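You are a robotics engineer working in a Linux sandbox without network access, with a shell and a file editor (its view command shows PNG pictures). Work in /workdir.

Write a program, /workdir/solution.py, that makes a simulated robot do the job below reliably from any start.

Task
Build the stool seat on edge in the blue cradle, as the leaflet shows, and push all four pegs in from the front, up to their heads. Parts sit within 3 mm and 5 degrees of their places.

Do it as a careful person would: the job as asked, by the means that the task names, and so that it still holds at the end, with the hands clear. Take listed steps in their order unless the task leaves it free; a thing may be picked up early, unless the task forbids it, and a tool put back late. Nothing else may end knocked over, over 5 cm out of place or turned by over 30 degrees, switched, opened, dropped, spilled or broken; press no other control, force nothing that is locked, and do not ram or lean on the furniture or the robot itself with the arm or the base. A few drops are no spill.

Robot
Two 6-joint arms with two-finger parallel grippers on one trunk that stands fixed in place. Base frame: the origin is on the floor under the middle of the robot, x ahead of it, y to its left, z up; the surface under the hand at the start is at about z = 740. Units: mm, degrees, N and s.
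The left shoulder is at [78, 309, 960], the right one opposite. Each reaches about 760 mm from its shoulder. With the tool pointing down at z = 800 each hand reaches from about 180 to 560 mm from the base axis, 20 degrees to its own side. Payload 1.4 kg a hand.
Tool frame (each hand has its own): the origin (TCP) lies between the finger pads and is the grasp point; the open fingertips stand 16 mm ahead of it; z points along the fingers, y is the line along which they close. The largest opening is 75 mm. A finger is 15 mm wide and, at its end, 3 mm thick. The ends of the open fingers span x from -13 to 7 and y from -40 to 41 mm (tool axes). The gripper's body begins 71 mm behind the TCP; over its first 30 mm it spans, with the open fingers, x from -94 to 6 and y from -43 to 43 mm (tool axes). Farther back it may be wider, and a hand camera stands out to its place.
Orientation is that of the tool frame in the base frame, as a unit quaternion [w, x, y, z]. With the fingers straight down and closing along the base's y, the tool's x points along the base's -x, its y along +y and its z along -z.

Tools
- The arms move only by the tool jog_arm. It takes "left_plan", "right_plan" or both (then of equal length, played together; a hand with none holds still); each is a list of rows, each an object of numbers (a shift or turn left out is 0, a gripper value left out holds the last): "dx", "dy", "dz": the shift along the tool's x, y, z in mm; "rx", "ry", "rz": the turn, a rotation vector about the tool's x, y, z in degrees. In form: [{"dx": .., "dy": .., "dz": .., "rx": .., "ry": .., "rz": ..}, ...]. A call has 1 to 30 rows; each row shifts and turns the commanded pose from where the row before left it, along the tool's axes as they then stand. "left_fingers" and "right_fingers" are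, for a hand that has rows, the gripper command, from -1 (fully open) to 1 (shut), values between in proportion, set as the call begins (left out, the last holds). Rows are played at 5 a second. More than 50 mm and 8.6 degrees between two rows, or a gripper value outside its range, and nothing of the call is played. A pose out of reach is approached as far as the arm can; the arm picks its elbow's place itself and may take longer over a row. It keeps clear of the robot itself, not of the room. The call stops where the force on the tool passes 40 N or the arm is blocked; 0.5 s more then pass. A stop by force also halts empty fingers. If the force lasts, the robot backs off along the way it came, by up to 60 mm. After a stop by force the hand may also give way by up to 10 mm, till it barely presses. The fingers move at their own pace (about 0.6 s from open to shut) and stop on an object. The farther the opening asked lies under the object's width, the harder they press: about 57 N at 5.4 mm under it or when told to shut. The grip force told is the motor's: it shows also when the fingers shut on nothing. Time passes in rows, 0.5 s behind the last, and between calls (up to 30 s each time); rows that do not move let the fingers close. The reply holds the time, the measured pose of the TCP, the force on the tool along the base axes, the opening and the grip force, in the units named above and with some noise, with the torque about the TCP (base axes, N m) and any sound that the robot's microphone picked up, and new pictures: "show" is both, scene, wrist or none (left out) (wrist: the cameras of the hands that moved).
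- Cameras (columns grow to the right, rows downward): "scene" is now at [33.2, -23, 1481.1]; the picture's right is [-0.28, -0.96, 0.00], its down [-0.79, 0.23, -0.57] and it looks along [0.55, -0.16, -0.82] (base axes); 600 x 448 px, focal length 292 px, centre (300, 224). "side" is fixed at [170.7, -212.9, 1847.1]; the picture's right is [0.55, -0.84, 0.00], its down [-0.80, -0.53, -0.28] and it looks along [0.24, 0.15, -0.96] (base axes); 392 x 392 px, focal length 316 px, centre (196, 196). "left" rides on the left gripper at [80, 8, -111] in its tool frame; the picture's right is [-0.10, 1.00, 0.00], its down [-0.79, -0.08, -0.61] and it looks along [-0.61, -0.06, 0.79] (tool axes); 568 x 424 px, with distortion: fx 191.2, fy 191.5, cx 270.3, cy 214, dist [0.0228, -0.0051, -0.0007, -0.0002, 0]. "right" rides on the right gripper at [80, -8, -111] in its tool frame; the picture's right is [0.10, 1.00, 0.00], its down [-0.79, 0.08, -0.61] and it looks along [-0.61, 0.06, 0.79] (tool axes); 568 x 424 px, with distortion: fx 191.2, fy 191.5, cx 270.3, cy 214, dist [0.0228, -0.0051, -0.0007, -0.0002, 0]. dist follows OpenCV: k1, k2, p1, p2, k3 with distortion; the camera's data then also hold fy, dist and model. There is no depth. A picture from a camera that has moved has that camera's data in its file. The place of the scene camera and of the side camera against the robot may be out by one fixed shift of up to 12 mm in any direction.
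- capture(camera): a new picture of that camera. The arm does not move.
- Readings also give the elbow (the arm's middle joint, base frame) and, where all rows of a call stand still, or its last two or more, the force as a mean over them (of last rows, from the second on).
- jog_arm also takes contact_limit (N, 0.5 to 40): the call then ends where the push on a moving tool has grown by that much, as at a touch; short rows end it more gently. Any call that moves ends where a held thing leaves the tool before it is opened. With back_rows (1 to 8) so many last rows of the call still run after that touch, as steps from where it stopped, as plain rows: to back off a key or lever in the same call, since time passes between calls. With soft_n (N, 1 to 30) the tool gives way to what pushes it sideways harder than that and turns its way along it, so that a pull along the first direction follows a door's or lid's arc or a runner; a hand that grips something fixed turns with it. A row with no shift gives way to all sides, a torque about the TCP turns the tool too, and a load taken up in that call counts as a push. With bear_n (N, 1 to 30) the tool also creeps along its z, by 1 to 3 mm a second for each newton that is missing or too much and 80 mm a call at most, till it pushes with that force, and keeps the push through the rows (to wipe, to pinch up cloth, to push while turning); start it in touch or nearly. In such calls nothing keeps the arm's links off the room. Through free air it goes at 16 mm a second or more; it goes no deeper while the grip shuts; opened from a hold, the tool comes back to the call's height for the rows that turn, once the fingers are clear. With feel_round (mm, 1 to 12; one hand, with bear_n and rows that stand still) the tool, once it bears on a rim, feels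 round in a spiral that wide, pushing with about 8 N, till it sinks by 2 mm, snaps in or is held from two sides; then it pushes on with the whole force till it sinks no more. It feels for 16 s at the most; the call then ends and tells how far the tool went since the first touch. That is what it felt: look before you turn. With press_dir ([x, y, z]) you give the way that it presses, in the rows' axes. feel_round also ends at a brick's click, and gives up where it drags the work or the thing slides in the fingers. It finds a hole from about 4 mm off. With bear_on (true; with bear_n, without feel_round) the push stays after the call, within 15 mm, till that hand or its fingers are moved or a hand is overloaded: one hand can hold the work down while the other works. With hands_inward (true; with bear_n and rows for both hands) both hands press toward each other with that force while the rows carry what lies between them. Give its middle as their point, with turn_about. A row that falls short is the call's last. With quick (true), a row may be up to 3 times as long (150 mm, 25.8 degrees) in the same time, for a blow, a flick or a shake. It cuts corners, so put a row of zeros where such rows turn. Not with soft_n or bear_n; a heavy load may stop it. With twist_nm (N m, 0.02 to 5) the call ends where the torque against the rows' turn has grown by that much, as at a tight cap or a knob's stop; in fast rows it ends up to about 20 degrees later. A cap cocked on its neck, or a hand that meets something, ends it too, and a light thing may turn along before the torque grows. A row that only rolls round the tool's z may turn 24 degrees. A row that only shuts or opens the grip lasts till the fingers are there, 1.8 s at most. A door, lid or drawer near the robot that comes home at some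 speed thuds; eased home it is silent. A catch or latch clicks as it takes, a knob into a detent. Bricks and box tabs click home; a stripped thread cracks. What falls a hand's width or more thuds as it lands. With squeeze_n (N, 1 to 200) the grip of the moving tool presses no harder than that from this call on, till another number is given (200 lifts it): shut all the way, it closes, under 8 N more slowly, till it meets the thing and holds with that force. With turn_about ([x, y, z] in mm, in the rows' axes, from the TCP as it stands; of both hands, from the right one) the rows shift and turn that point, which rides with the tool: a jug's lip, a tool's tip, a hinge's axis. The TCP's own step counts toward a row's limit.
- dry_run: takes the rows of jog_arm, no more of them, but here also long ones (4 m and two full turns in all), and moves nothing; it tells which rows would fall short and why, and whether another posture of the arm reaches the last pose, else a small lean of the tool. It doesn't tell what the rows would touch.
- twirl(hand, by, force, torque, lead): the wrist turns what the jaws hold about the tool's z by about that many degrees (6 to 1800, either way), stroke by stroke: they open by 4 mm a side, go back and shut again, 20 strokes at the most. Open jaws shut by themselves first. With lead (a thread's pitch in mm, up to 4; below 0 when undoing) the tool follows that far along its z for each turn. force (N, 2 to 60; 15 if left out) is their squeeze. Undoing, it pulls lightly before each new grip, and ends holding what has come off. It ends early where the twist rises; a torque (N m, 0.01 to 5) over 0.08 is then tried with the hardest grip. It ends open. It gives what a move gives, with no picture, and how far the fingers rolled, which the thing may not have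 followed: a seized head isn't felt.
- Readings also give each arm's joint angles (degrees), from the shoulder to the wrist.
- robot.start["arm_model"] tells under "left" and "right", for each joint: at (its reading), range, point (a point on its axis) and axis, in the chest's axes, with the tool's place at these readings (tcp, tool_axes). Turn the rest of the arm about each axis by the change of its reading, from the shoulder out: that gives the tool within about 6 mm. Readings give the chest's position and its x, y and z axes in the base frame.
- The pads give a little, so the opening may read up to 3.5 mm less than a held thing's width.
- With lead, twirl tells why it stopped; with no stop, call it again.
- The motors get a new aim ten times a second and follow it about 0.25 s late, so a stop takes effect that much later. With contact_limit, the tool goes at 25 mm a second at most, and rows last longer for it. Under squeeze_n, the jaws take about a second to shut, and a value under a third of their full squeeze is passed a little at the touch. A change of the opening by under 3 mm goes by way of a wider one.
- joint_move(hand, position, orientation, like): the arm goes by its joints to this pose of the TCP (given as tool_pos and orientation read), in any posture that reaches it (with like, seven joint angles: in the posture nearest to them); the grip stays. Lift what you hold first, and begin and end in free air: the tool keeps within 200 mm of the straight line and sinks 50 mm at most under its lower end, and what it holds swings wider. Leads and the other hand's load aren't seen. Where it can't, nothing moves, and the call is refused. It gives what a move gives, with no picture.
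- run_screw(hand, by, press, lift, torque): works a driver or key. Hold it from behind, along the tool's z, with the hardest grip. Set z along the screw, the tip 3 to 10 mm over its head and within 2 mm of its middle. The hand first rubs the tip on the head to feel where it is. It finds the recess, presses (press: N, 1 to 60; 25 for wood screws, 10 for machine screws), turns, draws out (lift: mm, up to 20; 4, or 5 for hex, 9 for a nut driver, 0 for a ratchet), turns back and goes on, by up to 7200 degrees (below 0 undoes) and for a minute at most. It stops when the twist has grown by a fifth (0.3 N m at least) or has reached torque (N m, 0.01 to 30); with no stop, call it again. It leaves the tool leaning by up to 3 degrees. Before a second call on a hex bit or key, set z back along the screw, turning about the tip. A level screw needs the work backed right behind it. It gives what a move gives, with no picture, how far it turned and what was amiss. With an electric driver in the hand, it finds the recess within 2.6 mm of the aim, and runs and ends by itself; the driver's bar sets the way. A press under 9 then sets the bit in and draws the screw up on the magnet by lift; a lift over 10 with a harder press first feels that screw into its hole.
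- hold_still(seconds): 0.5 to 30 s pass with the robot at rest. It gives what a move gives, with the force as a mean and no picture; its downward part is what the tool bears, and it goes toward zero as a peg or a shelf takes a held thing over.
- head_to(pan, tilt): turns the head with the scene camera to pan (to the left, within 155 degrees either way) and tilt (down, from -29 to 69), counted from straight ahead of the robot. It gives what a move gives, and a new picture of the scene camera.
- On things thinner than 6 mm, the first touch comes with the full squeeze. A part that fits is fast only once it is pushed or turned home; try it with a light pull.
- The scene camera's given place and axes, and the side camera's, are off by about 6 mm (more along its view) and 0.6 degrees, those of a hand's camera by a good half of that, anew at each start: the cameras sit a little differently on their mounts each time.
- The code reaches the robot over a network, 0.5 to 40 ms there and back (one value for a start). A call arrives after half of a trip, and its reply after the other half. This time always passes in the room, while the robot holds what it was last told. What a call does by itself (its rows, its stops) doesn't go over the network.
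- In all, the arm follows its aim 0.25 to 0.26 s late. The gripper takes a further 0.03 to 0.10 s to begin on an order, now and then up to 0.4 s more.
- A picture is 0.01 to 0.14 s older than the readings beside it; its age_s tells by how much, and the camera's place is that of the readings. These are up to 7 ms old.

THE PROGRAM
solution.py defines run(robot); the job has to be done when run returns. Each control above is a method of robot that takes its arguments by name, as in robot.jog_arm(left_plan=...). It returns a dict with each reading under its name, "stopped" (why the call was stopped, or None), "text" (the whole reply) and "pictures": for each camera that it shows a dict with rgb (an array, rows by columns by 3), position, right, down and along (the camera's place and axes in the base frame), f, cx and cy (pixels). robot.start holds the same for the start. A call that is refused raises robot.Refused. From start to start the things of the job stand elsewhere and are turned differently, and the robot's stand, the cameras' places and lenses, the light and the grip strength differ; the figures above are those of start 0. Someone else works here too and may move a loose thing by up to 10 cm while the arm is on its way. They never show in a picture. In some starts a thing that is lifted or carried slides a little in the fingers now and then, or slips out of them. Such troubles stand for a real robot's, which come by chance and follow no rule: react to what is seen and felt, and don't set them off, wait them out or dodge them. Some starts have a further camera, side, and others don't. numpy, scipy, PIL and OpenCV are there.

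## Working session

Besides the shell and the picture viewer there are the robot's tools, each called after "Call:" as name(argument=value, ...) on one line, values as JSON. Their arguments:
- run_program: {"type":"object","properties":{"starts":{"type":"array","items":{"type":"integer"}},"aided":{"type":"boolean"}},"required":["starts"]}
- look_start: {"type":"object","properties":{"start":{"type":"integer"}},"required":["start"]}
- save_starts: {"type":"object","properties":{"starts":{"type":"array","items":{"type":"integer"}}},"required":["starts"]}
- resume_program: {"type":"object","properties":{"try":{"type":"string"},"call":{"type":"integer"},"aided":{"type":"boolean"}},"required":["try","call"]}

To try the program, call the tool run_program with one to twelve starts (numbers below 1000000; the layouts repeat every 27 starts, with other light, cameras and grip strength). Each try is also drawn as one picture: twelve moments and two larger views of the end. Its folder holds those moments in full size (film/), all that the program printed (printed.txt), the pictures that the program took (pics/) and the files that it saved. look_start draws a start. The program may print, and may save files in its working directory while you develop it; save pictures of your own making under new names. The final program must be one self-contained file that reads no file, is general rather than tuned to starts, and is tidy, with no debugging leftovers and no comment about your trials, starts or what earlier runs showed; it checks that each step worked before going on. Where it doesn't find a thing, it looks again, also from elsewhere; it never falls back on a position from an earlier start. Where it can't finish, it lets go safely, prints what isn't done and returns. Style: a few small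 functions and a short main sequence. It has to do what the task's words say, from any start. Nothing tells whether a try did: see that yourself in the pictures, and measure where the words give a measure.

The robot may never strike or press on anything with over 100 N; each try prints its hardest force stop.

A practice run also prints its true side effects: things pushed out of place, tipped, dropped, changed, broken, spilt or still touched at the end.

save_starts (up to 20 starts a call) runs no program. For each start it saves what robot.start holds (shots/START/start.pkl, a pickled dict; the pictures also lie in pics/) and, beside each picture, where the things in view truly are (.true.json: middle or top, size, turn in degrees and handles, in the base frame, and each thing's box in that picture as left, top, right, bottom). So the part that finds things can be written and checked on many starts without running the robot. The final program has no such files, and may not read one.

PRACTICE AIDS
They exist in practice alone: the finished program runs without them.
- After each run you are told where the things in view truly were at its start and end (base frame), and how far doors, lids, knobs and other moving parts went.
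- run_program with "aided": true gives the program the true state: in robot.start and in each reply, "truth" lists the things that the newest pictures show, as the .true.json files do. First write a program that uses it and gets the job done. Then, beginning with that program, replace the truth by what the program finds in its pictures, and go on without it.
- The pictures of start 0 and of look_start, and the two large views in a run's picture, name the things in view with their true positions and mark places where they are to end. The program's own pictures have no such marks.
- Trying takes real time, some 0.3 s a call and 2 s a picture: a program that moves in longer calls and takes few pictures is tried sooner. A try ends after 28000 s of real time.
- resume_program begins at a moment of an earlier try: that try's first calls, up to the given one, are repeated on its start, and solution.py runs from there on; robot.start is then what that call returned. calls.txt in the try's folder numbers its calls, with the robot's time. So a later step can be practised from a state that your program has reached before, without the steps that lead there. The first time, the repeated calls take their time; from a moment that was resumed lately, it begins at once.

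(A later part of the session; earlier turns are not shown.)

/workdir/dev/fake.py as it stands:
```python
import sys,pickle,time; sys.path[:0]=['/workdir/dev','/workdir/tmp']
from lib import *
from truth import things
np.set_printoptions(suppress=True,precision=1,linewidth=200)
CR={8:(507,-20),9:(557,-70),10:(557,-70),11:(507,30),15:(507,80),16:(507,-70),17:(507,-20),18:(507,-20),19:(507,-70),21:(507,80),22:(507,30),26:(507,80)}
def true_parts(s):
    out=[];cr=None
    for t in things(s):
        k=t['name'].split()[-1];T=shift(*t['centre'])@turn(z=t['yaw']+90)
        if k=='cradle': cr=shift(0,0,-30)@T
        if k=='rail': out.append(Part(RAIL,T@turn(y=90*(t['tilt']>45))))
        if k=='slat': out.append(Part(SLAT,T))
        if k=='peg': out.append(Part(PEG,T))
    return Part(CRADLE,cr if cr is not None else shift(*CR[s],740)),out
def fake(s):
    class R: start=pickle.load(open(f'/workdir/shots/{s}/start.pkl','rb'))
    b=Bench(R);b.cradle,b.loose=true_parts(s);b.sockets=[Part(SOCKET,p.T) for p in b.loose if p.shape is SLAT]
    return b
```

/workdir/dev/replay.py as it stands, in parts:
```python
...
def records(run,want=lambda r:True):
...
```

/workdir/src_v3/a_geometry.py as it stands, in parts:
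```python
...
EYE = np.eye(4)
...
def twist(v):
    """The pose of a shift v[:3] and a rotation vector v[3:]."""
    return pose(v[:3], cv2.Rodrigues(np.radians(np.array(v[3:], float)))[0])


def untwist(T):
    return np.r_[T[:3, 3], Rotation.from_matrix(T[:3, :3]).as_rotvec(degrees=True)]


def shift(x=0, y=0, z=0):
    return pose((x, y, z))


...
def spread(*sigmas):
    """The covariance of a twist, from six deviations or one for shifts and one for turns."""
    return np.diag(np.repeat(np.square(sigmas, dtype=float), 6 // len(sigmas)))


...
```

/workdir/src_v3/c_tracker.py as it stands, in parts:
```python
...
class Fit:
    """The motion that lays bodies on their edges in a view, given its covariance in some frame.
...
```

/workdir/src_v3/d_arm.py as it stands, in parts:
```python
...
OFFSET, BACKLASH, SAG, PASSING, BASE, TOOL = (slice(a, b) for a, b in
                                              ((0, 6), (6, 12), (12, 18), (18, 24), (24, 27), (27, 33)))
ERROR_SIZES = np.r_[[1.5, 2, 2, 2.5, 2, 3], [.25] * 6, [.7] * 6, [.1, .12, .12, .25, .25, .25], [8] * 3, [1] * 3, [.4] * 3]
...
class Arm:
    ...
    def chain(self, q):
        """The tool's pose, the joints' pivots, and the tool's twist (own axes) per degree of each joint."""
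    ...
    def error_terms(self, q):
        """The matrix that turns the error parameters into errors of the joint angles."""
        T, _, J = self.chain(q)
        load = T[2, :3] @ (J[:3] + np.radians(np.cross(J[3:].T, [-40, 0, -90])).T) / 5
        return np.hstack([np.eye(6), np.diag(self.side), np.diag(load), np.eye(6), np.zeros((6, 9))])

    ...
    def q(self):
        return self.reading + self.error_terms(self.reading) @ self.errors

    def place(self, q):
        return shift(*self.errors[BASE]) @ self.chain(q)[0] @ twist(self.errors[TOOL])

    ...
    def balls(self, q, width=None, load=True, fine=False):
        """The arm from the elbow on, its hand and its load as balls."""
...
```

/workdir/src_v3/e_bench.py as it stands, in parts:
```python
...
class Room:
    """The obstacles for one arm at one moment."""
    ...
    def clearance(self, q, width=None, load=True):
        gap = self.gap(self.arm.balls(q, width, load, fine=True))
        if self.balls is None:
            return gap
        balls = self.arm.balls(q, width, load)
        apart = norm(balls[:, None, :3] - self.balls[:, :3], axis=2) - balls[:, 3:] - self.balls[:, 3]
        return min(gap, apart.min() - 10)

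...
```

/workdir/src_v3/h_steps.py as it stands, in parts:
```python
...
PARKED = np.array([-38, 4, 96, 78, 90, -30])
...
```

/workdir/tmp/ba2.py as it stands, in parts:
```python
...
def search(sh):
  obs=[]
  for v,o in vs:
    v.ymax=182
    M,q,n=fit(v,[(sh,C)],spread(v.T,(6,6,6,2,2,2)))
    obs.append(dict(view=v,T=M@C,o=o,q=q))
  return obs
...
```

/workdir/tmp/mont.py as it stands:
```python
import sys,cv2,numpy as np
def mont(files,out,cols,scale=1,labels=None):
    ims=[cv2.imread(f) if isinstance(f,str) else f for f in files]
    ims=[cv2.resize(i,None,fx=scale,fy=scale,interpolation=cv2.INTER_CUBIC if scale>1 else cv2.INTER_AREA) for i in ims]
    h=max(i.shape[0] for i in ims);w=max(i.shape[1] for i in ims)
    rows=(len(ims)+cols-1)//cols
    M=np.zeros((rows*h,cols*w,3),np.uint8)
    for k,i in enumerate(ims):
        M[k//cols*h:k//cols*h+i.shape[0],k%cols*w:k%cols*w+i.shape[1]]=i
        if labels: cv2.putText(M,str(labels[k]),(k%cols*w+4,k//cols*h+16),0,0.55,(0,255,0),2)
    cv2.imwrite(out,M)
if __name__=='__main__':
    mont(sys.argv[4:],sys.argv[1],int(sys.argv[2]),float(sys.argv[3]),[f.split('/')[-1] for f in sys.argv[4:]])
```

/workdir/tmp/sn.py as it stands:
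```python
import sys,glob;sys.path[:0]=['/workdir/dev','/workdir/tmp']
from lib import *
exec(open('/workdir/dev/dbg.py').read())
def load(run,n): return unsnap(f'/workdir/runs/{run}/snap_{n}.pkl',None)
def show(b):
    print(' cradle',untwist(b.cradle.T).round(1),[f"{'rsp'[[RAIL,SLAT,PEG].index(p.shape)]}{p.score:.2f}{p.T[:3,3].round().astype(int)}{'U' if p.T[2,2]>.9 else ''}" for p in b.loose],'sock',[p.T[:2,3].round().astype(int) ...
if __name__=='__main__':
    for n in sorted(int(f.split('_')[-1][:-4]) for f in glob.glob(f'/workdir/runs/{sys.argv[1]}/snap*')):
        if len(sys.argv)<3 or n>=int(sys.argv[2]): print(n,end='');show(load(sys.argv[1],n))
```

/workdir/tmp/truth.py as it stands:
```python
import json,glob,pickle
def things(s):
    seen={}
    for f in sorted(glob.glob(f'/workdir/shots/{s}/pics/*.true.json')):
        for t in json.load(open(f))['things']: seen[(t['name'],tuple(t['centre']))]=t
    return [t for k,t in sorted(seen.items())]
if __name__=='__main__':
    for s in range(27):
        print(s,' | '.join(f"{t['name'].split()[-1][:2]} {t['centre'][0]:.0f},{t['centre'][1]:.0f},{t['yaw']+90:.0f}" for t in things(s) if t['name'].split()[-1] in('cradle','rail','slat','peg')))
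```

```bash
cd /workdir && export OMP_NUM_THREADS=1 OPENBLAS_NUM_THREADS=1 && cat > tmp/g3.py <<'EOF'
import sys;sys.path[:0]=['/workdir/dev','/workdir/tmp']
from replay import *
def job(run):
    R=records(run,lambda r:r['what']=='fixed' and r['w']>40);out=[]
    for r in R:
        T=r['T']@inv(r['mount']);P=spread(4,.8) if r['twist'][:3]@r['twist'][:3]<100 else spread(6,1.5)
        f=max((Fit(r['view'],r['bodies'],T,P,r['others']) for _ in range(2)),key=lambda f:f.quality)
        I=inv(f.cov)-inv(P)
        out.append(dict(n=r['n'],arm=r['arm'],reading=r['reading'],side=r['side'],T=T@inv(twist(f.twist)),I=I,q=f.quality,w=f.weight,load=r['load'],nb=len(r['bodies']),C=r['bodies'][0][1]@inv(EYE),mount=r['mount']))
        del r['view']
    return run,out
if __name__=='__main__':
    from multiprocessing import Pool
    pickle.dump(dict(Pool(2).map(job,['029_start6','029_start15','029_start9','029_start1'],1)),open('/workdir/tmp/wide.pkl','wb'))
EOF
time python3 tmp/g3.py
```

```text
real	0m50.824s
user	1m33.495s
sys	0m1.246s
```

```bash
cd /workdir && export OMP_NUM_THREADS=1 OPENBLAS_NUM_THREADS=1 && cat > tmp/g4.py <<'EOF'
import sys;sys.path[:0]=['/workdir/dev','/workdir/tmp']
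from fake import *
from scipy.optimize import least_squares
np.set_printoptions(suppress=True,precision=2,linewidth=200)
D=pickle.load(open('/workdir/tmp/wide.pkl','rb'))
# batch fit per arm, to see what the model leaves
def model(a,p,r,opt):
    a.side=r['side'];q=r['reading'];e=p[:33].copy();e[PASSING]=0
    dq=a.error_terms(q)@e
    T,piv,J=a.chain(q)
    if 'link' in opt:
        dq[1]+=p[36]*norm((piv[2]-piv[1])[:2])*np.sign(q[1])/264+p[37]*norm((piv[3]-piv[1])[:2])/400
        dq[2]+=p[38]*norm((piv[3]-piv[2])[:2])/250
    B=twist(np.r_[0,0,0,p[33:36]]*('base' in opt))
    return shift(*a.pivots[0])@shift(*e[BASE])@B@shift(*-a.pivots[0])@a.chain(q+dq)[0]@twist(e[TOOL])
for opt,tool in (((),.4),((),1.5),(('base',),.4),(('link',),.4)):
  print(opt,tool)
  for run,O in D.items():
    b=fake(int(run.split('start')[1]))
    for a in b.arms:
        R=[r for r in O if r['arm']==a.name and r['w']>250 and r['q']>.58];keep=[];last=None
        for r in R:
            if last is None or np.abs(r['reading']-last).max()>8: keep.append(r)
            last=r['reading']
        S=np.r_[ERROR_SIZES[:30],[tool]*3,[1]*3,[1]*3]
        W=[np.linalg.cholesky(inv(inv(r['I']+1e-3*np.eye(6))*2+spread(1,.25))).T for r in keep]
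        res=lambda p:np.array([untwist(inv(model(a,p,r,opt))@r['T']) for r in keep])
        f=least_squares(lambda p:np.r_[np.concatenate([w@x for w,x in zip(W,res(p))]),p/S],np.zeros(39),loss='soft_l1',max_nfev=12)
        E=res(f.x);print(' ',run[4:],a.name[0],len(keep),f'{f.cost:.0f}',np.sqrt((E**2).mean(0)),'tool',f.x[TOOL].round(1),'sag',f.x[SAG][1:5].round(1),f.x[33:].round(1) if opt else '')
EOF
time python3 tmp/g4.py | sed 's/  */ /g'
```

```text
() 0.4
 start6 l 24 144 [2.58 4.36 2.03 0.6 0.98 0.92] tool [ 0. 0.2 -3.1 0.1 0. -0.1] sag [-0.3 0.3 -0.1 -0.1] 
 start6 r 27 107 [2.01 1.4 1.67 0.46 0.77 0.4 ] tool [ 1. 0.4 -1.5 0.4 -0.2 -0.1] sag [-0.4 0.8 0.2 -0.1] 
 start15 l 33 89 [2.2 0.87 1.31 0.34 0.4 0.27] tool [ 0.3 0.5 -1.3 0. -0.4 -0.1] sag [-0.4 0.1 0.3 -0.5] 
 start15 r 15 61 [1.47 3.83 1.33 0.32 0.46 0.3 ] tool [ 1.7 0.5 -2.2 -0.3 0. -0.1] sag [-0. 0.9 0. -0.3] 
 start9 l 33 116 [1.91 3.16 1.88 0.34 0.56 0.27] tool [-0.6 0.1 -0.9 0. -0.4 -0. ] sag [-0.5 -0.3 -0.1 -0.4] 
 start9 r 29 104 [2.43 1.72 1.62 0.33 0.52 0.34] tool [ 0.1 -0.4 -2.7 -0. -0.1 0.1] sag [-0.4 0.5 -0.1 -0.3] 
 start1 l 18 83 [3.15 2.07 1.59 0.5 0.56 0.37] tool [-0.3 0.1 -1. -0.1 -0.5 -0. ] sag [-0.2 -0.1 -1.3 -0.2] 
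 start1 r 20 111 [2.24 5.3 2.41 0.41 1.05 0.63] tool [-0.6 -0.8 -2. -0. -0.5 0.2] sag [-0.9 -1.1 -0.4 -0.2] 
() 1.5
 start6 l 24 145 [2.65 4.38 1.84 0.62 0.97 0.93] tool [-0.3 -0.4 -3. 0.1 0. -0.7] sag [-0.3 0.2 0.1 -0.1] 
 start6 r 27 107 [2.01 1.39 1.67 0.46 0.77 0.39] tool [ 1.1 0.2 -1.4 0.5 -0.2 -0.3] sag [-0.4 0.8 0.2 -0.2] 
 start15 l 33 88 [2.2 0.87 1.31 0.34 0.41 0.27] tool [ 0.1 0.3 -1.3 0. -0.4 -0.4] sag [-0.4 0.2 0.3 -0.5] 
 start15 r 15 60 [1.48 3.83 1.33 0.32 0.46 0.3 ] tool [ 1.7 0.1 -2.2 -0.4 0. -0.7] sag [-0. 0.9 0. -0.3] 
 start9 l 33 115 [1.91 3.16 1.89 0.34 0.56 0.27] tool [-0.6 0.1 -0.9 0. -0.4 -0.1] sag [-0.5 -0.3 -0.1 -0.4] 
 start9 r 29 104 [2.43 1.72 1.62 0.33 0.52 0.34] tool [ 0.1 -0.2 -2.8 -0. -0.1 0.4] sag [-0.4 0.5 -0.1 -0.3] 
 start1 l 18 83 [3.15 2.06 1.59 0.5 0.57 0.37] tool [-0.3 0. -1. -0.1 -0.5 -0.4] sag [-0.1 -0.1 -1.3 -0.2] 
 start1 r 20 111 [2.25 5.34 2.4 0.41 1.05 0.63] tool [-0.7 -0.5 -2. -0. -0.5 1. ] sag [-0.8 -1.1 -0.4 -0.2] 
('base',) 0.4
 start6 l 24 142 [2.87 4.24 2.49 0.58 1.01 0.87] tool [ 1.4 -0.2 -2.7 -0.2 0.3 -0.1] sag [-0.3 0.3 -0.1 -0.3] [-0.2 -1.1 0.2 0. 0. 0. ]
 start6 r 27 107 [2.01 1.4 1.67 0.46 0.77 0.4 ] tool [ 1. 0.4 -1.4 0.4 -0.2 -0.1] sag [-0.4 0.8 0.2 -0.1] [-0. -0. -0.1 0. 0. 0. ]
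 start15 l 33 86 [2.18 0.85 1.31 0.34 0.41 0.26] tool [ 0.1 0.4 -1.3 -0. -0.2 -0.1] sag [-0.3 0.2 0.5 -0.7] [-0. -0.4 -0.4 0. 0. 0. ]
 start15 r 15 60 [1.52 3.79 1.36 0.31 0.44 0.29] tool [ 1.6 0.4 -2.1 -0.3 0.1 -0.1] sag [-0. 0.8 0. -0.4] [ 0.1 -0.5 -0.4 0. 0. 0. ]
 start9 l 33 114 [1.92 3.14 1.85 0.35 0.56 0.27] tool [-0.6 0. -1.1 0.1 -0.3 -0. ] sag [-0.5 -0.2 -0.1 -0.7] [-0. -0.4 -0.2 0. 0. 0. ]
 start9 r 29 105 [2.46 1.76 1.57 0.37 0.53 0.33] tool [ 0. -1.1 -2.3 0.1 0. 0. ] sag [-0.6 0.8 -0. -0.2] [ 0. -0.4 -0.2 0. 0. 0. ]
 start1 l 18 79 [3.22 2.1 1.65 0.52 0.51 0.37] tool [-0.5 0.1 -1. -0.2 -0.2 -0. ] sag [ 0.1 -0. -0.9 -0.1] [ 0.7 0.1 -0.1 0. 0. 0. ]
 start1 r 20 168 [2.61 6. 2.81 0.41 1. 0.64] tool [-2.9 -0.1 -1.7 -0. -0.4 0.1] sag [ 0.1 -0.8 -2.7 -0. ] [ 0.1 0. -0.5 0. 0. 0. ]
('link',) 0.4
 start6 l 24 144 [2.53 4.34 2.01 0.6 0.97 0.92] tool [-0.4 0.3 -3.1 0.1 0. -0.1] sag [-0.5 0.1 -0. -0.2] [-0. 0. -0. -0.1 -0. -0.3]
 start6 r 27 106 [2.01 1.39 1.66 0.46 0.77 0.4 ] tool [ 1.1 0.5 -1.3 0.4 -0.2 -0.1] sag [-0.1 0.2 0.5 -0.2] [-0. -0. -0. 0.2 0.3 -0.5]
 start15 l 33 88 [2.16 0.87 1.31 0.34 0.4 0.27] tool [ 0.3 0.4 -1.3 0. -0.4 -0.1] sag [-0.4 0.4 0.2 -0.4] [-0. 0. 0. -0.4 0.4 -0.1]
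 start15 r 15 59 [1.43 3.84 1.19 0.31 0.46 0.29] tool [ 1.9 0.4 -1.9 -0.3 0.1 -0.1] sag [ 0. 0.4 0.1 -0.3] [ 0. 0. -0. -0.6 1. -1.1]
 start9 l 33 115 [1.9 3.18 1.89 0.34 0.56 0.27] tool [-0.5 0.1 -1.2 0.1 -0.4 -0. ] sag [-0.3 -0.1 -0.3 -0.4] [ 0. 0. 0. 0.4 -0.4 0.6]
 start9 r 29 102 [2.38 1.71 1.59 0.33 0.52 0.34] tool [ 0.1 -0.4 -2.8 0. -0.1 0.1] sag [ 0.2 0. -0.2 -0.3] [-0. 0. -0. -0.2 1.3 -0.7]
 start1 l 18 83 [3.14 2.07 1.58 0.5 0.56 0.37] tool [-0.3 0.2 -0.9 -0.1 -0.5 -0. ] sag [-0.1 -0.2 -1.2 -0.2] [-0. 0. -0. -0.1 0.2 -0.3]
 start1 r 20 163 [2.61 6.02 2.64 0.4 1. 0.64] tool [-3.1 -0.3 -1.3 0. -0.4 0.1] sag [-0.8 -0.9 -1. -0. ] [-0. 0. -0. -1.4 0.8 -1.6]
real	1m43.686s
user	1m42.665s
sys	0m0.168s
```

```bash
cd /workdir && export OMP_NUM_THREADS=1 OPENBLAS_NUM_THREADS=1 && grep -A22 "call 123 jog" runs/029_start9/fits.txt | grep "right_\(tool\|ori\|joint\)\|\] \[" ; grep -A26 "call 123 jog" runs/029_start9/fits.txt | grep '\] *\[' | tail -1; cat > tmp/t1.py <<'EOF'
import sys,re;sys.path[:0]=['/workdir/dev','/workdir/tmp']
from fake import *
b=fake(9);b.loose=[];b.sockets=[];a=b.arms[0];b.arms[1].reading=PARKED*1.
R=Room(b,a,floor=-400,but=[b.cradle])
for path,t in pickle.load(open('/workdir/runs/028_start9/dry.pkl','rb')):
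    if 'every' in t: continue
    k=int(re.search(r'row (\d+)',t).group(1))-1;B=a.balls(path[k],fine=True);B=B[B[:,2]>0]
    i=np.argmin(B[:,0]-B[:,3])
    if a.place(path[k])[2,3]>770: print(round(R.clearance(path[k])),B[i].round().astype(int),end='; ')
EOF
python3 tmp/t1.py; python3 tmp/mont.py tmp/m.jpg 2 0.5 runs/029_start1/ov/{026,027}.jpg; python3 tmp/sn.py 029_start1 | head -3
```

```text
right_tool_pos: [333.0, -263.2, 831.7]
right_orientation: [0.353, -0.005, 0.931, 0.098]
right_joint angles: [0.9, -10.2, 0.0, 160.3, -12.1, 79.8, 4.1]
head pan, tilt: [-0.1, 58.1] [-38.28   2.97  94.66  81.27  90.79 -31.69] [  1.02 -10.08 160.2  -12.11  79.95   4.24]
head pan, tilt: [-0.1, 58.1] [-38.28   2.97  94.66  81.27  90.79 -31.69] [  1.02 -10.08 160.2  -12.11  79.95   4.24]
-4 [ 152   79 1107   48]; 16 [ 143  234 1209   48]; 15 [ 200  260 1192   48]; 20 [155 303 798   0]; 14 [154 350 838   0]; -12 [ 71 137 973  20]; 5 [130 447 878   0]; 21 [  79  284 1224   48]; 16 [156 287 837   0]; 25 [  64  299 1223   48]; 26 [156 222 820   0]; -33 [ 153  269 1212   48]; 15 [ 199  378 1184   48]; -10 [130 381 869   0]; 16 [156 311 856   0]; 0 [ 148  128 1159   48]; 11 [ 127  279 1219   48]; 13 [  77  313 1224   48]; -38 [ 122  341 1218   48]; 14 [ 200  282 1194   48]; 11 [ 120  139 1176   48]; -38 [  35  352 1212   48]; 23 cradle [521.9 -23.3 740.    0.    0.    0.1] ['s0.59[447 314 861]U', 's0.57[453 283 868]U', 's0.57[603 325 860]U', 'r0.62[ 497 -319  764]U', 'r0.61[ 530 -388  764]U', 'p0.45[ 464 -239  755]U', 'p0.44[586 220 755]U', 'p0.37[522 342 756]U', 'p0.39[521 382 756]U'] sock [[447, 314], [452, 279], [603, 325]]
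54 cradle [521.9 -23.3 740.    0.    0.    0.1] ['s0.59[447 314 861]U', 's0.57[453 283 868]U', 's0.57[603 325 860]U', 'r0.61[ 530 -388  764]U', 'p0.45[ 464 -239  755]U', 'p0.44[586 220 755]U', 'p0.37[522 342 756]U', 'p0.39[521 382 756]U'] sock [[447, 314], [452, 279], [603, 325]]
61 cradle [521.9 -23.3 740.    0.    0.    0.1] ['s0.59[447 314 861]U', 's0.57[466 304 865]U', 's0.57[603 325 860]U', 'r0.61[ 530 -388  764]U', 'p0.45[ 464 -239  755]U', 'p0.44[586 220 755]U', 'p0.37[522 342 756]U', 'p0.39[521 382 756]U'] sock [[447, 314], [452, 279], [603, 325]]
```

View /workdir/tmp/m.jpg

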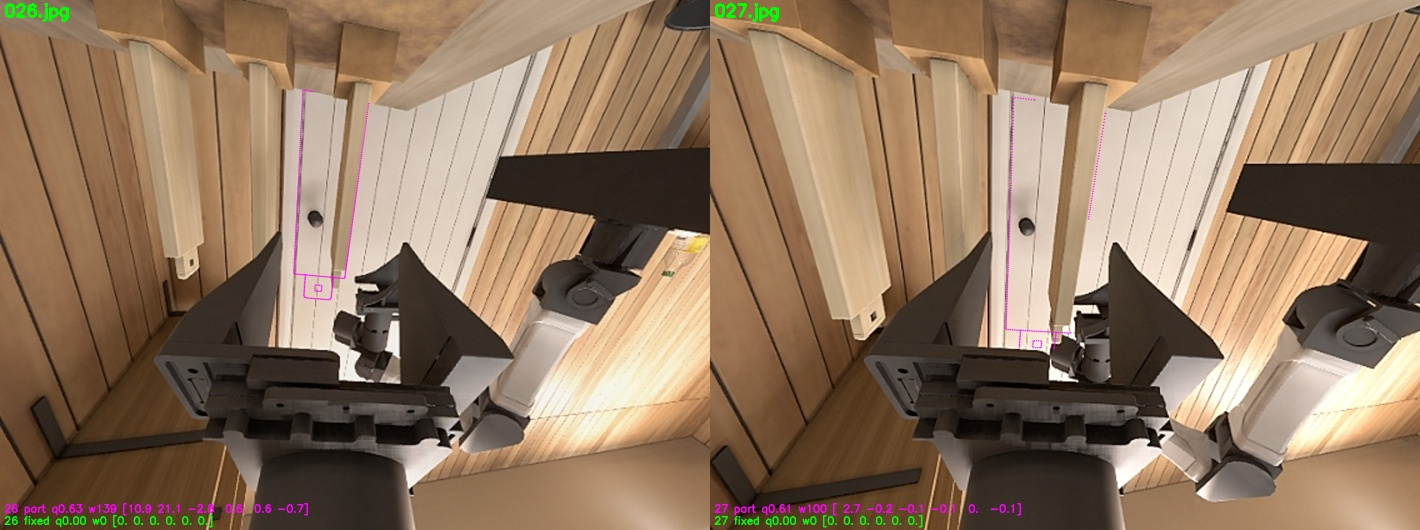

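```bash
cd /workdir && export OMP_NUM_THREADS=1 OPENBLAS_NUM_THREADS=1 && ls runs/029_start1/pics | grep scene; cat runs/029_start1/pics/$(ls runs/029_start1/pics | grep "scene.*json" | tail -1) | tr -d '\n ' | cut -c1-400; echo; grep -n "head_to" runs/029_start1/fits.txt; grep -n "" runs/029_start1/fits.txt | sed -n 1,12p | cut -c1-150; cat tmp/truth.py
```

```text
000_scene.json
000_scene.png
002_scene.json
002_scene.png
082_scene.json
082_scene.png
274_scene.json
274_scene.png
296_scene.json
296_scene.png
310_scene.json
310_scene.png
{"position":[37.2,-3.2,1481.9],"right":[-0.0384,-0.9993,0.0],"down":[-0.812,0.0312,-0.5828],"along":[0.5824,-0.0224,-0.8126],"f":272.5,"cx":300.0,"cy":224.0,"age_s":0.097}

3:  call 2 head_to t=4.6  [] w=75.0,74.8 
201:  call 63 head_to t=169.0  [] w=75.0,74.5 
817:  call 236 head_to t=556.6  [] w=75.2,0.0 
891:  call 256 head_to t=631.9  [] w=75.2,75.0 
946:  call 269 head_to t=682.1  [] w=75.2,75.0 
1:  call 1 jog_arm t=3.6  [] w=75.0,74.8 
2:     r e=[ 0.42 -0.06  0.17 -0.38  0.29  0.18] side=[-1 -1  1 -1  1 -1] run=[67.7  9.1 10.5  2.4  1.  58.9] -> [ 1.5  0.4 -0.5]
3:  call 2 head_to t=4.6  [] w=75.0,74.8 
4:cradle [np.float64(0.85), np.float64(0.47), np.float64(0.75)]
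5:1 part q0.67 w65 [ 0.1  0.2 -0.   0.   0.1 -0. ]
6:1 part q0.67 w36 [ 0.  -0.   0.1 -0.   0.   0.3]
7:1 part q0.62 w28 [-0.4  1.8  0.8 -0.1  0.  -0.5]
8:1 part q0.86 w78 [-0.1  0.   0.1 -0.2  0.1  0. ]
9:1 part q0.91 w63 [-0.2  0.1  0.2 -0.1  0.1 -0. ]
10:  call 3 jog_arm t=17.6  [] w=75.0,74.8 
11:     l e=[ 0.26  0.01  0.37 -0.48 -0.31  0.39] side=[ 1  1 -1 -1 -1  1] run=[71.6 55.4 43.9 19.8  3.1 35.8] -> [-1.5 -3.3 -1.6]
12:  call 4 jog_arm t=18.4  [] w=75.0,74.8 
import json,glob,pickle
def things(s):
    seen={}
    for f in sorted(glob.glob(f'/workdir/shots/{s}/pics/*.true.json')):
        for t in json.load(open(f))['things']: seen[(t['name'],tuple(t['centre']))]=t
    return [t for k,t in sorted(seen.items())]
if __name__=='__main__':
    for s in range(27):
        print(s,' | '.join(f"{t['name'].split()[-1][:2]} {t['centre'][0]:.0f},{t['centre'][1]:.0f},{t['yaw']+90:.0f}" for t in things(s) if t['name'].split()[-1] in('cradle','rail','slat','peg')))
```

```bash
cd /workdir; wc -l src/*.py; ls runs | tail -5
```

```text
   71 src/a_geometry.py
   96 src/b_shapes.py
  174 src/c_tracker.py
  261 src/d_arm.py
  194 src/e_bench.py
  118 src/f_finding.py
  141 src/g_grasps.py
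  276 src/h_steps.py
  217 src/i_joining.py
 1548 total
028_start9
029_start1
029_start15
029_start6
029_start9
```

```bash
cd /workdir; cat src/a_geometry.py src/b_shapes.py src/c_tracker.py
```

```text
"""Builds the stool seat on edge in the cradle: rail, three slats, top rail, four pegs.

Every part is found and tracked by fitting the edges of its model to the camera pictures. The
arms are soft and their readings inexact, so each arm is calibrated on the cradle as it works,
and every part is lined up by sight before it is pushed home. Units: mm, degrees, N.
"""
import contextlib
import functools
import itertools

import cv2
import numpy as np
from numpy.linalg import inv, norm, solve
from scipy.ndimage import gaussian_filter
from scipy.spatial import ConvexHull, cKDTree
from scipy.spatial.transform import Rotation

RNG = np.random.default_rng(0)
EYE = np.eye(4)
UP = np.array([0., 0., 1.])
SIDES = (-1, 1)


class Setback(Exception):
    """A step did not work out; the job goes on from what the cameras then show."""


# ---------------------------------------------------------------- poses

def pose(position=(0, 0, 0), axes=EYE[:3, :3]):
    T = np.eye(4)
    T[:3, :3], T[:3, 3] = axes, position
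    return T


def twist(v):
    """The pose of a shift v[:3] and a rotation vector v[3:]."""
    return pose(v[:3], cv2.Rodrigues(np.radians(np.array(v[3:], float)))[0])


def untwist(T):
    return np.r_[T[:3, 3], Rotation.from_matrix(T[:3, :3]).as_rotvec(degrees=True)]


def shift(x=0, y=0, z=0):
    return pose((x, y, z))


def turn(x=0, y=0, z=0):
    return twist((0, 0, 0, x, y, z))


def apply(T, points):
    return np.asarray(points, float) @ T[:3, :3].T + T[:3, 3]


def adjoint(T):
    """Turns small twists in the frame T into twists in the frame that T is given in."""
    A = np.zeros((6, 6))
    A[:3, :3] = A[3:, 3:] = T[:3, :3]
    A[:3, 3:] = np.radians(np.cross(T[:3, 3], T[:3, :3].T).T)
    return A


def spread(*sigmas):
    """The covariance of a twist, from six deviations or one for shifts and one for turns."""
    return np.diag(np.repeat(np.square(sigmas, dtype=float), 6 // len(sigmas)))


def box(x0, x1, y0, y1, z0, z1):
    return list(itertools.product((x0, x1), (y0, y1), (z0, z1)))


# ---------------------------------------------------------------- models of the things

class Shape:
    """Convex solids and flat marks, with points sampled along their edges."""

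    def __init__(self, solids, marks=(), spacing=2.5):
        solids = [np.array(corners, float) for corners in solids]
        self.bounds = [(v.min(0), v.max(0)) for v in solids]
        self.hulls, edges = [], []
        for v in solids:
            planes = ConvexHull(v).equations
            planes = planes[np.unique(planes.round(4) + 0., axis=0, return_index=True)[1]]
            on = np.abs(v @ planes[:, :3].T + planes[:, 3]) < 1e-3
            self.hulls.append(planes)
            edges += [(v[i], v[j], planes[on[i] & on[j]]) for i in range(len(v)) for j in range(i)
                      if (on[i] & on[j]).sum() == 2]
        for line, normal in marks:
            line, plane = np.array(line, float), np.r_[normal, -np.dot(normal, line[0])]
            edges += [(a, b, np.array([plane, plane])) for a, b in zip(line, line[1:])]
        samples = [(a + (b - a) * (k + .5) / n, (b - a) / n, faces, number)
                   for number, (a, b, faces) in enumerate(edges)
                   for n in [int(norm(b - a) / spacing)] for k in range(n)]
        self.points, self.steps, self.faces, self.edge = map(np.array, zip(*samples))
        self.size = norm(self.points, axis=1).max()
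        bend = (self.faces[:, 0, :3] * self.faces[:, 1, :3]).sum(1)
        self.blunt = (bend > .5) & (bend < .9999)

    @property
    def core(self):
        """Some points well inside the main solid."""
        low, high = self.bounds[0]
        return (low + high) / 2 + (high - low) * np.array(list(itertools.product((-.3, .3), (-.4, -.15, .15, .4), (-.3, .3))))

    def holds(self, points):
        return np.any([(points @ planes[:, :3].T + planes[:, 3] < 0).all(1) for planes in self.hulls], 0)

    def hides(self, eye, points):
        """Which of the points the solids hide from the eye."""
        result = np.zeros(len(points), bool)
        for planes in self.hulls:
            rate = (points - eye) @ planes[:, :3].T + 1e-9
            t = -(planes[:, :3] @ eye + planes[:, 3] + .3) / rate
            result |= np.where(rate < 0, t, 0).max(1) < np.where(rate > 0, t, 1).min(1).clip(None, 1)
        return result


def opening(axis, level, centre, half):
    """The rim of a rectangular hole in the face that lies at that level along the axis."""
    rim = np.array([(-1, -1), (1, -1), (1, 1), (-1, 1), (-1, -1)]) * half + centre
    return np.insert(rim.astype(float), axis, level, axis=1), np.sign(level) * np.eye(3)[axis]


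def tapered(axis, *sections):
    """The corners of a bar along the axis; a section is its level and two half widths."""
    return [np.insert(np.array([a * u, b * v], float), axis, level)
            for level, u, v in sections for a in SIDES for b in SIDES]


def cradle_solids():
    solids = [box(-70.3, 66.8, -140, 140, 3.4, 20.1), box(-23.8, 28.3, -135, 135, 20.1, 33.2)]
    for s in SIDES:
        solids.append([(x, s * y, z) for y in (40.4, 110.8) for x, z in
                       ((12.9, 33.2), (23.2, 33.2), (23.2, 60), (15.9, 60), (12.9, 57))])
        solids.append([(x, s * y, z) for x in (-19.6, 19.8) for y, z in
                       ((116.2, 33.2), (133.6, 33.2), (133.6, 50), (120.3, 50), (116.2, 47))])
        solids.append([(x, s * y, z) for y in (98.4, 114.7) for x, z in
                       ((-13, 33.2), (-23.1, 33.2), (-23.1, 41), (-15.1, 41), (-13, 39))])
    return solids


# In the cradle's axes: x from the front to the back, y along the rails, z up.
PITCH = 72
CRADLE = Shape(cradle_solids(), spacing=3)
RAIL = Shape([box(-12, 12, -115, 115, -15, 15)],
             [opening(2, 15 * s, (0, y), (4.25, 15.25)) for s in SIDES for y in (-PITCH, 0, PITCH)]
             + [opening(0, 12 * s, (y, 0), (3.4, 3.4)) for s in SIDES for y in (-PITCH, PITCH)], 2)
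SLAT_SOLIDS = [box(-6.8, 6.8, -26.8, 26.8, -79.5, 79.5),
               *(tapered(2, (79.5 * s, 4, 15), (106 * s, 4, 15), (109 * s, 2.25, 13.25)) for s in SIDES)]
SLAT_HOLES = [opening(0, 4 * s, (0, z), (3.65, 3.65)) for s in SIDES for z in (-95, 95)]
SOCKET_SOLID = box(-21, 21, -32, 32, -110, -81)
SLAT, SOCKET = Shape(SLAT_SOLIDS, SLAT_HOLES, 1.5), Shape([SOCKET_SOLID])
STORED_SLAT = Shape([*SLAT_SOLIDS[::2], SOCKET_SOLID], SLAT_HOLES[1::2])
PEG = Shape([box(-22.5, -.7, -6.55, 6.55, -6.55, 6.55), tapered(0, (-.7, 3, 3), (19.5, 3, 3), (22.5, 1.5, 1.5))],
            spacing=1)
FLIPS = [EYE, turn(x=180), turn(y=180), turn(z=180)]
SYMMETRIES = {RAIL: FLIPS, SLAT: FLIPS, PEG: [turn(x=a) for a in (0, 90, 180, 270)]}

# In the tool's axes; a finger's y counts from its pad.
FINGER_OUTLINE = np.array([(-62, 3.7, -40), (-6.5, -.5, 14), (6.9, .2, 16), (4, 5.1, 13),
                           (4, 6.35, -2), (3, 13.2, -18), (2, 25.8, -45)])
FINGER_SECTIONS = np.array([(16, -12, 7, 3), (-2, -26, 6, 6.5), (-45, -66, 3, 26), (-68, -86, 2, 31)])
FINGERS = [Shape([[(x, s * y, z) for z, x0, x1, thick in FINGER_SECTIONS for x in (x0, x1) for y in (0, thick)]],
                 spacing=20) for s in SIDES]
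PALM = Shape([box(-94, 6, -45, 45, -101, -62), box(-76, -12, -32, 32, -170, -101)], spacing=20)


# ---------------------------------------------------------------- fitting models to pictures

def sharpened(image):
    """The picture, crisped up as far as it takes to give all cameras about the same sharpness."""
    def slopes(picture, blur):
        return np.hypot(*np.gradient(cv2.GaussianBlur(picture.mean(2), (0, 0), blur)))

    detail, broad, fine = image - cv2.GaussianBlur(image, (0, 0), 1.3), slopes(image, 2), slopes(image, .5)
    edges = (broad > np.percentile(broad, 95)) & (fine >= .9 * cv2.dilate(fine, np.ones((3, 3))))
    return (image + float(np.clip(2.4 * (2.8 - np.median(fine[edges] / broad[edges])), 0, 2.5)) * detail).clip(0)


class View:
    """A picture, its camera's pose T and the bodies that are known to block its sight."""

    def __init__(self, picture):
        self.image = sharpened(picture['rgb'].astype(np.float32) / 255)
        self.raw = picture['rgb']  #dbg
        axes = np.column_stack([picture[key] for key in ('right', 'down', 'along')])
        self.T = pose(picture['position'], Rotation.from_matrix(axes).as_matrix())
        self.focal = np.array([picture['f'], picture.get('fy', picture['f'])])
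        self.centre = np.array([picture['cx'], picture['cy']])
        self.distortion = picture.get('dist', [0] * 5)
        self.blockers, self.sightings = [], None

    def project(self, points):
        p = apply(inv(self.T), points)
        depth = np.maximum(p[..., 2], 1e-3)
        x, y = p[..., 0] / depth, p[..., 1] / depth
        k1, k2, p1, p2, k3 = self.distortion
        r = np.minimum(x * x + y * y, 4.5)
        g = 1 + r * (k1 + r * (k2 + r * k3))
        return np.stack([x * g + 2 * p1 * x * y + p2 * (r + 2 * x * x),
                         y * g + 2 * p2 * x * y + p1 * (r + 2 * y * y)], -1) * self.focal + self.centre

    def rays(self, pixels):
        flat = ((pixels - self.centre) / self.focal)[:, None]
        flat = cv2.undistortPoints(flat, np.eye(3), np.array(self.distortion, float))[:, 0]
        return np.c_[flat, np.ones(len(flat))] @ self.T[:3, :3].T

    def grain(self):
        """Per pixel a complex number: twice the direction of the edge there, and up to 1 for its clearness."""
        smooth = cv2.GaussianBlur(self.image, (0, 0), .7)
        down, right = np.gradient(smooth - .5 * smooth.mean(2, keepdims=True), axis=(0, 1))
        field = gaussian_filter(((down - 1j * right) ** 2).sum(2) / (smooth.mean(2) + .05) ** 2, .9)
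        return field / (np.abs(field) + .002)

    def tint(self):
        """Per pixel the logarithms of red over green, of green over blue, and of green."""
        return np.log(cv2.GaussianBlur(self.image, (0, 0), 1) + .002) @ [[1, 0, 0], [-1, 1, 1], [0, -1, 0]]

    def at(self, field, pixels):
        column, row = np.moveaxis(np.rint(pixels * self.frames(pixels)[..., None]).astype(int), -1, 0)
        return field[row, column]

    def frames(self, pixels):
        return ((pixels > 3) & (pixels < np.array(self.image.shape[1::-1]) - 4)).all(-1)


def hidden(eye, points, bodies):
    """Which of the points the bodies hide from the eye."""
    result = np.zeros(len(points), bool)
    for shape, T in bodies:
        back = inv(T)
        result[~result] = shape.hides(apply(back, eye), apply(back, points[~result]))
    return result


def outline(view, bodies, others):
    """The bodies' visible edge points, with their pixels, normals in the picture and weights."""
    eye, found = view.T[:3, 3], []
    for number, (shape, T) in enumerate(bodies):
        facing = shape.faces @ np.r_[apply(inv(T), eye), 1] > 0
        keep = facing.any(1) & ~(facing.all(1) & shape.blunt)
        found.append((apply(T, shape.points[keep]), shape.steps[keep] @ T[:3, :3].T, shape.edge[keep] + 1000 * number))
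    points, steps, edge = map(np.concatenate, zip(*found))
    seen = view.frames(view.project(points))
    seen[seen] = ~hidden(eye, points[seen], [*bodies, *others, *view.blockers])
    points, steps, edge = points[seen], steps[seen], edge[seen]
    pixels = view.project(points)
    along = view.project(points + steps / 2) - view.project(points - steps / 2)
    length = norm(along, axis=1) + 1e-9
    normals, weights = along[:, ::-1] * [-1, 1] / length[:, None], np.minimum(length / 3, 1.3)
    a, b = cKDTree(pixels).query_pairs(4, output_type='ndarray').T
    blurred = ((edge[a] != edge[b]) & (np.abs((normals[a] * normals[b]).sum(1)) > .8)
               & (np.abs(((pixels[a] - pixels[b]) * normals[a]).sum(1)) < 2.2))
    weights[np.r_[a[blurred], b[blurred]]] *= .25
    return points, pixels, normals, weights


def nearest_edges(view, pixels, normals, reach):
    """For each half-pixel offset along each normal: the nearest edge in the picture and its strength."""
    offsets = np.arange(-reach - 1.5, reach + 1.6, .5)
    profile = 0
    for aside in (-1.2, 0, 1.2):
        spots = (pixels + aside * normals[:, ::-1] * [-1, 1])[:, None] + offsets[:, None] * normals[:, None]
        profile += cv2.remap(view.image, spots.astype(np.float32), None, cv2.INTER_CUBIC,
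                             borderMode=cv2.BORDER_REPLICATE) / 3
    change = profile[:, 4:] - profile[:, :-4]
    slope = norm(change - .5 * change.mean(2, keepdims=True), axis=2)
    a, b, c, offsets = slope[:, :-2], slope[:, 1:-1], slope[:, 2:], offsets[3:-3]
    contrast = 14.3 * b / (profile[:, 3:-3].mean(2) + .05)
    peak = (b >= a) & (b > c) & (contrast > .3)
    place = np.where(peak, offsets + .25 * (a - c) / np.minimum(a - 2 * b + c, -1e-9), 1e3)
    strength = np.where(peak, contrast ** 2 / (contrast ** 2 + 1), 0)
    rows, index = np.arange(len(pixels))[:, None], np.arange(len(offsets))
    below = np.maximum.accumulate(np.where(peak, index, 0), 1)
    above = np.minimum.accumulate(np.where(peak, index, index[-1])[:, ::-1], 1)[:, ::-1]
    pull = [strength[rows, i] / (1 + (place[rows, i] - offsets) ** 2) for i in (below, above)]
    best = np.where(pull[0] > pull[1], below, above)
    return place[rows, best], strength[rows, best]


class Fit:
    """The motion that lays bodies on their edges in a view, given its covariance in some frame.

    move: that motion, in the world; twist and cov: the same in the frame, and what is left unsure;
    weight: how much edge should be visible; quality: the share of it that was found.
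    """

    def __init__(self, view, bodies, frame, cov, others=(), guesses=200, start=0):
        basis, u = np.linalg.cholesky(cov), np.zeros(6) + start
        self.quality, self.weight, information = 0, 0, np.eye(6)
        for count, scale in ((guesses, 1), (guesses // 5 + 1, .25), (1, 0), (1, 0)):
            move = frame @ twist(basis @ u) @ inv(frame)
            points, pixels, normals, weights = outline(view, [(s, move @ T) for s, T in bodies], others)
            if len(points) < 8:
                break
            self.weight = weights.sum()
            if count > 1 and len(points) > 400:
                some = RNG.choice(len(points), 400, replace=False)
                points, pixels, normals, weights = points[some], pixels[some], normals[some], weights[some]
            nudged = [view.project(points + .01 * (b[:3] + np.cross(np.radians(b[3:]), points)))
                      for b in (adjoint(shift(*(move @ frame)[:3, 3] - frame[:3, 3]) @ frame) @ basis).T]
            J = 100 * ((np.array(nudged) - pixels) * normals).sum(2).T
            tries = RNG.normal(size=(count, 6)) * scale * (np.arange(count) > 0)[:, None]
            reach = int(np.clip(4 + 2.5 * scale * np.percentile(norm(J, axis=1), 80), 4, 45))
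            u, self.quality, information = descend(u, tries, J, weights, *nearest_edges(view, pixels, normals, reach))
        self.twist, self.cov = basis @ u, basis @ inv(information) @ basis.T
        self.move = frame @ twist(self.twist) @ inv(frame)
        self.found = self.weight > 8 and self.quality > .5


class PartFit(Fit):
    """The fit of one small body, whose apparent size is a poor measure of its distance."""

    def __init__(self, view, shape, T, frame, cov, others, guesses=200):
        depth = np.r_[(view.T - T)[:3, 3] @ frame[:3, :3] * .8 / shape.size, 0, 0, 0]
        total = cov + np.outer(depth, depth)
        super().__init__(view, [(shape, T)], frame, total, others, guesses)
        self.raw = self.move @ T  #dbg
        gain = cov @ inv(total)
        self.twist, self.cov = gain @ self.twist, cov - gain @ (total - self.cov) @ gain.T
        self.T = frame @ twist(self.twist) @ inv(frame) @ T


def descend(u, tries, J, weights, place, strength):
    """Robust least squares from many starting points at once; gives the best of them."""
    rows, middle = np.arange(len(J)), place.shape[1] // 2
    JJ = (J[:, :, None] * J[:, None]).reshape(len(J), -1)
    for width in (4, 3, 2.5, 2, 1.5, 1.2, 1, .8, .8) if len(tries) > 1 else (.8, .7, .6, .6):
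        offsets = tries @ J.T
        i = np.clip(np.rint(2 * offsets) + middle, 0, 2 * middle).astype(int)
        miss = place[rows, i] - offsets
        match = weights * strength[rows, i] / (1 + (miss / width) ** 2)
        w = match / (width ** 2 + miss ** 2)
        information = (w @ JJ).reshape(-1, 6, 6) + np.eye(6)
        tries = tries + solve(information, ((w * miss) @ J - tries - u)[..., None])[..., 0]
    best = np.argmax(match.sum(1) - .5 * ((tries + u) ** 2).sum(1))
    return u + tries[best], match[best].sum() / weights.sum(), information[best]
```

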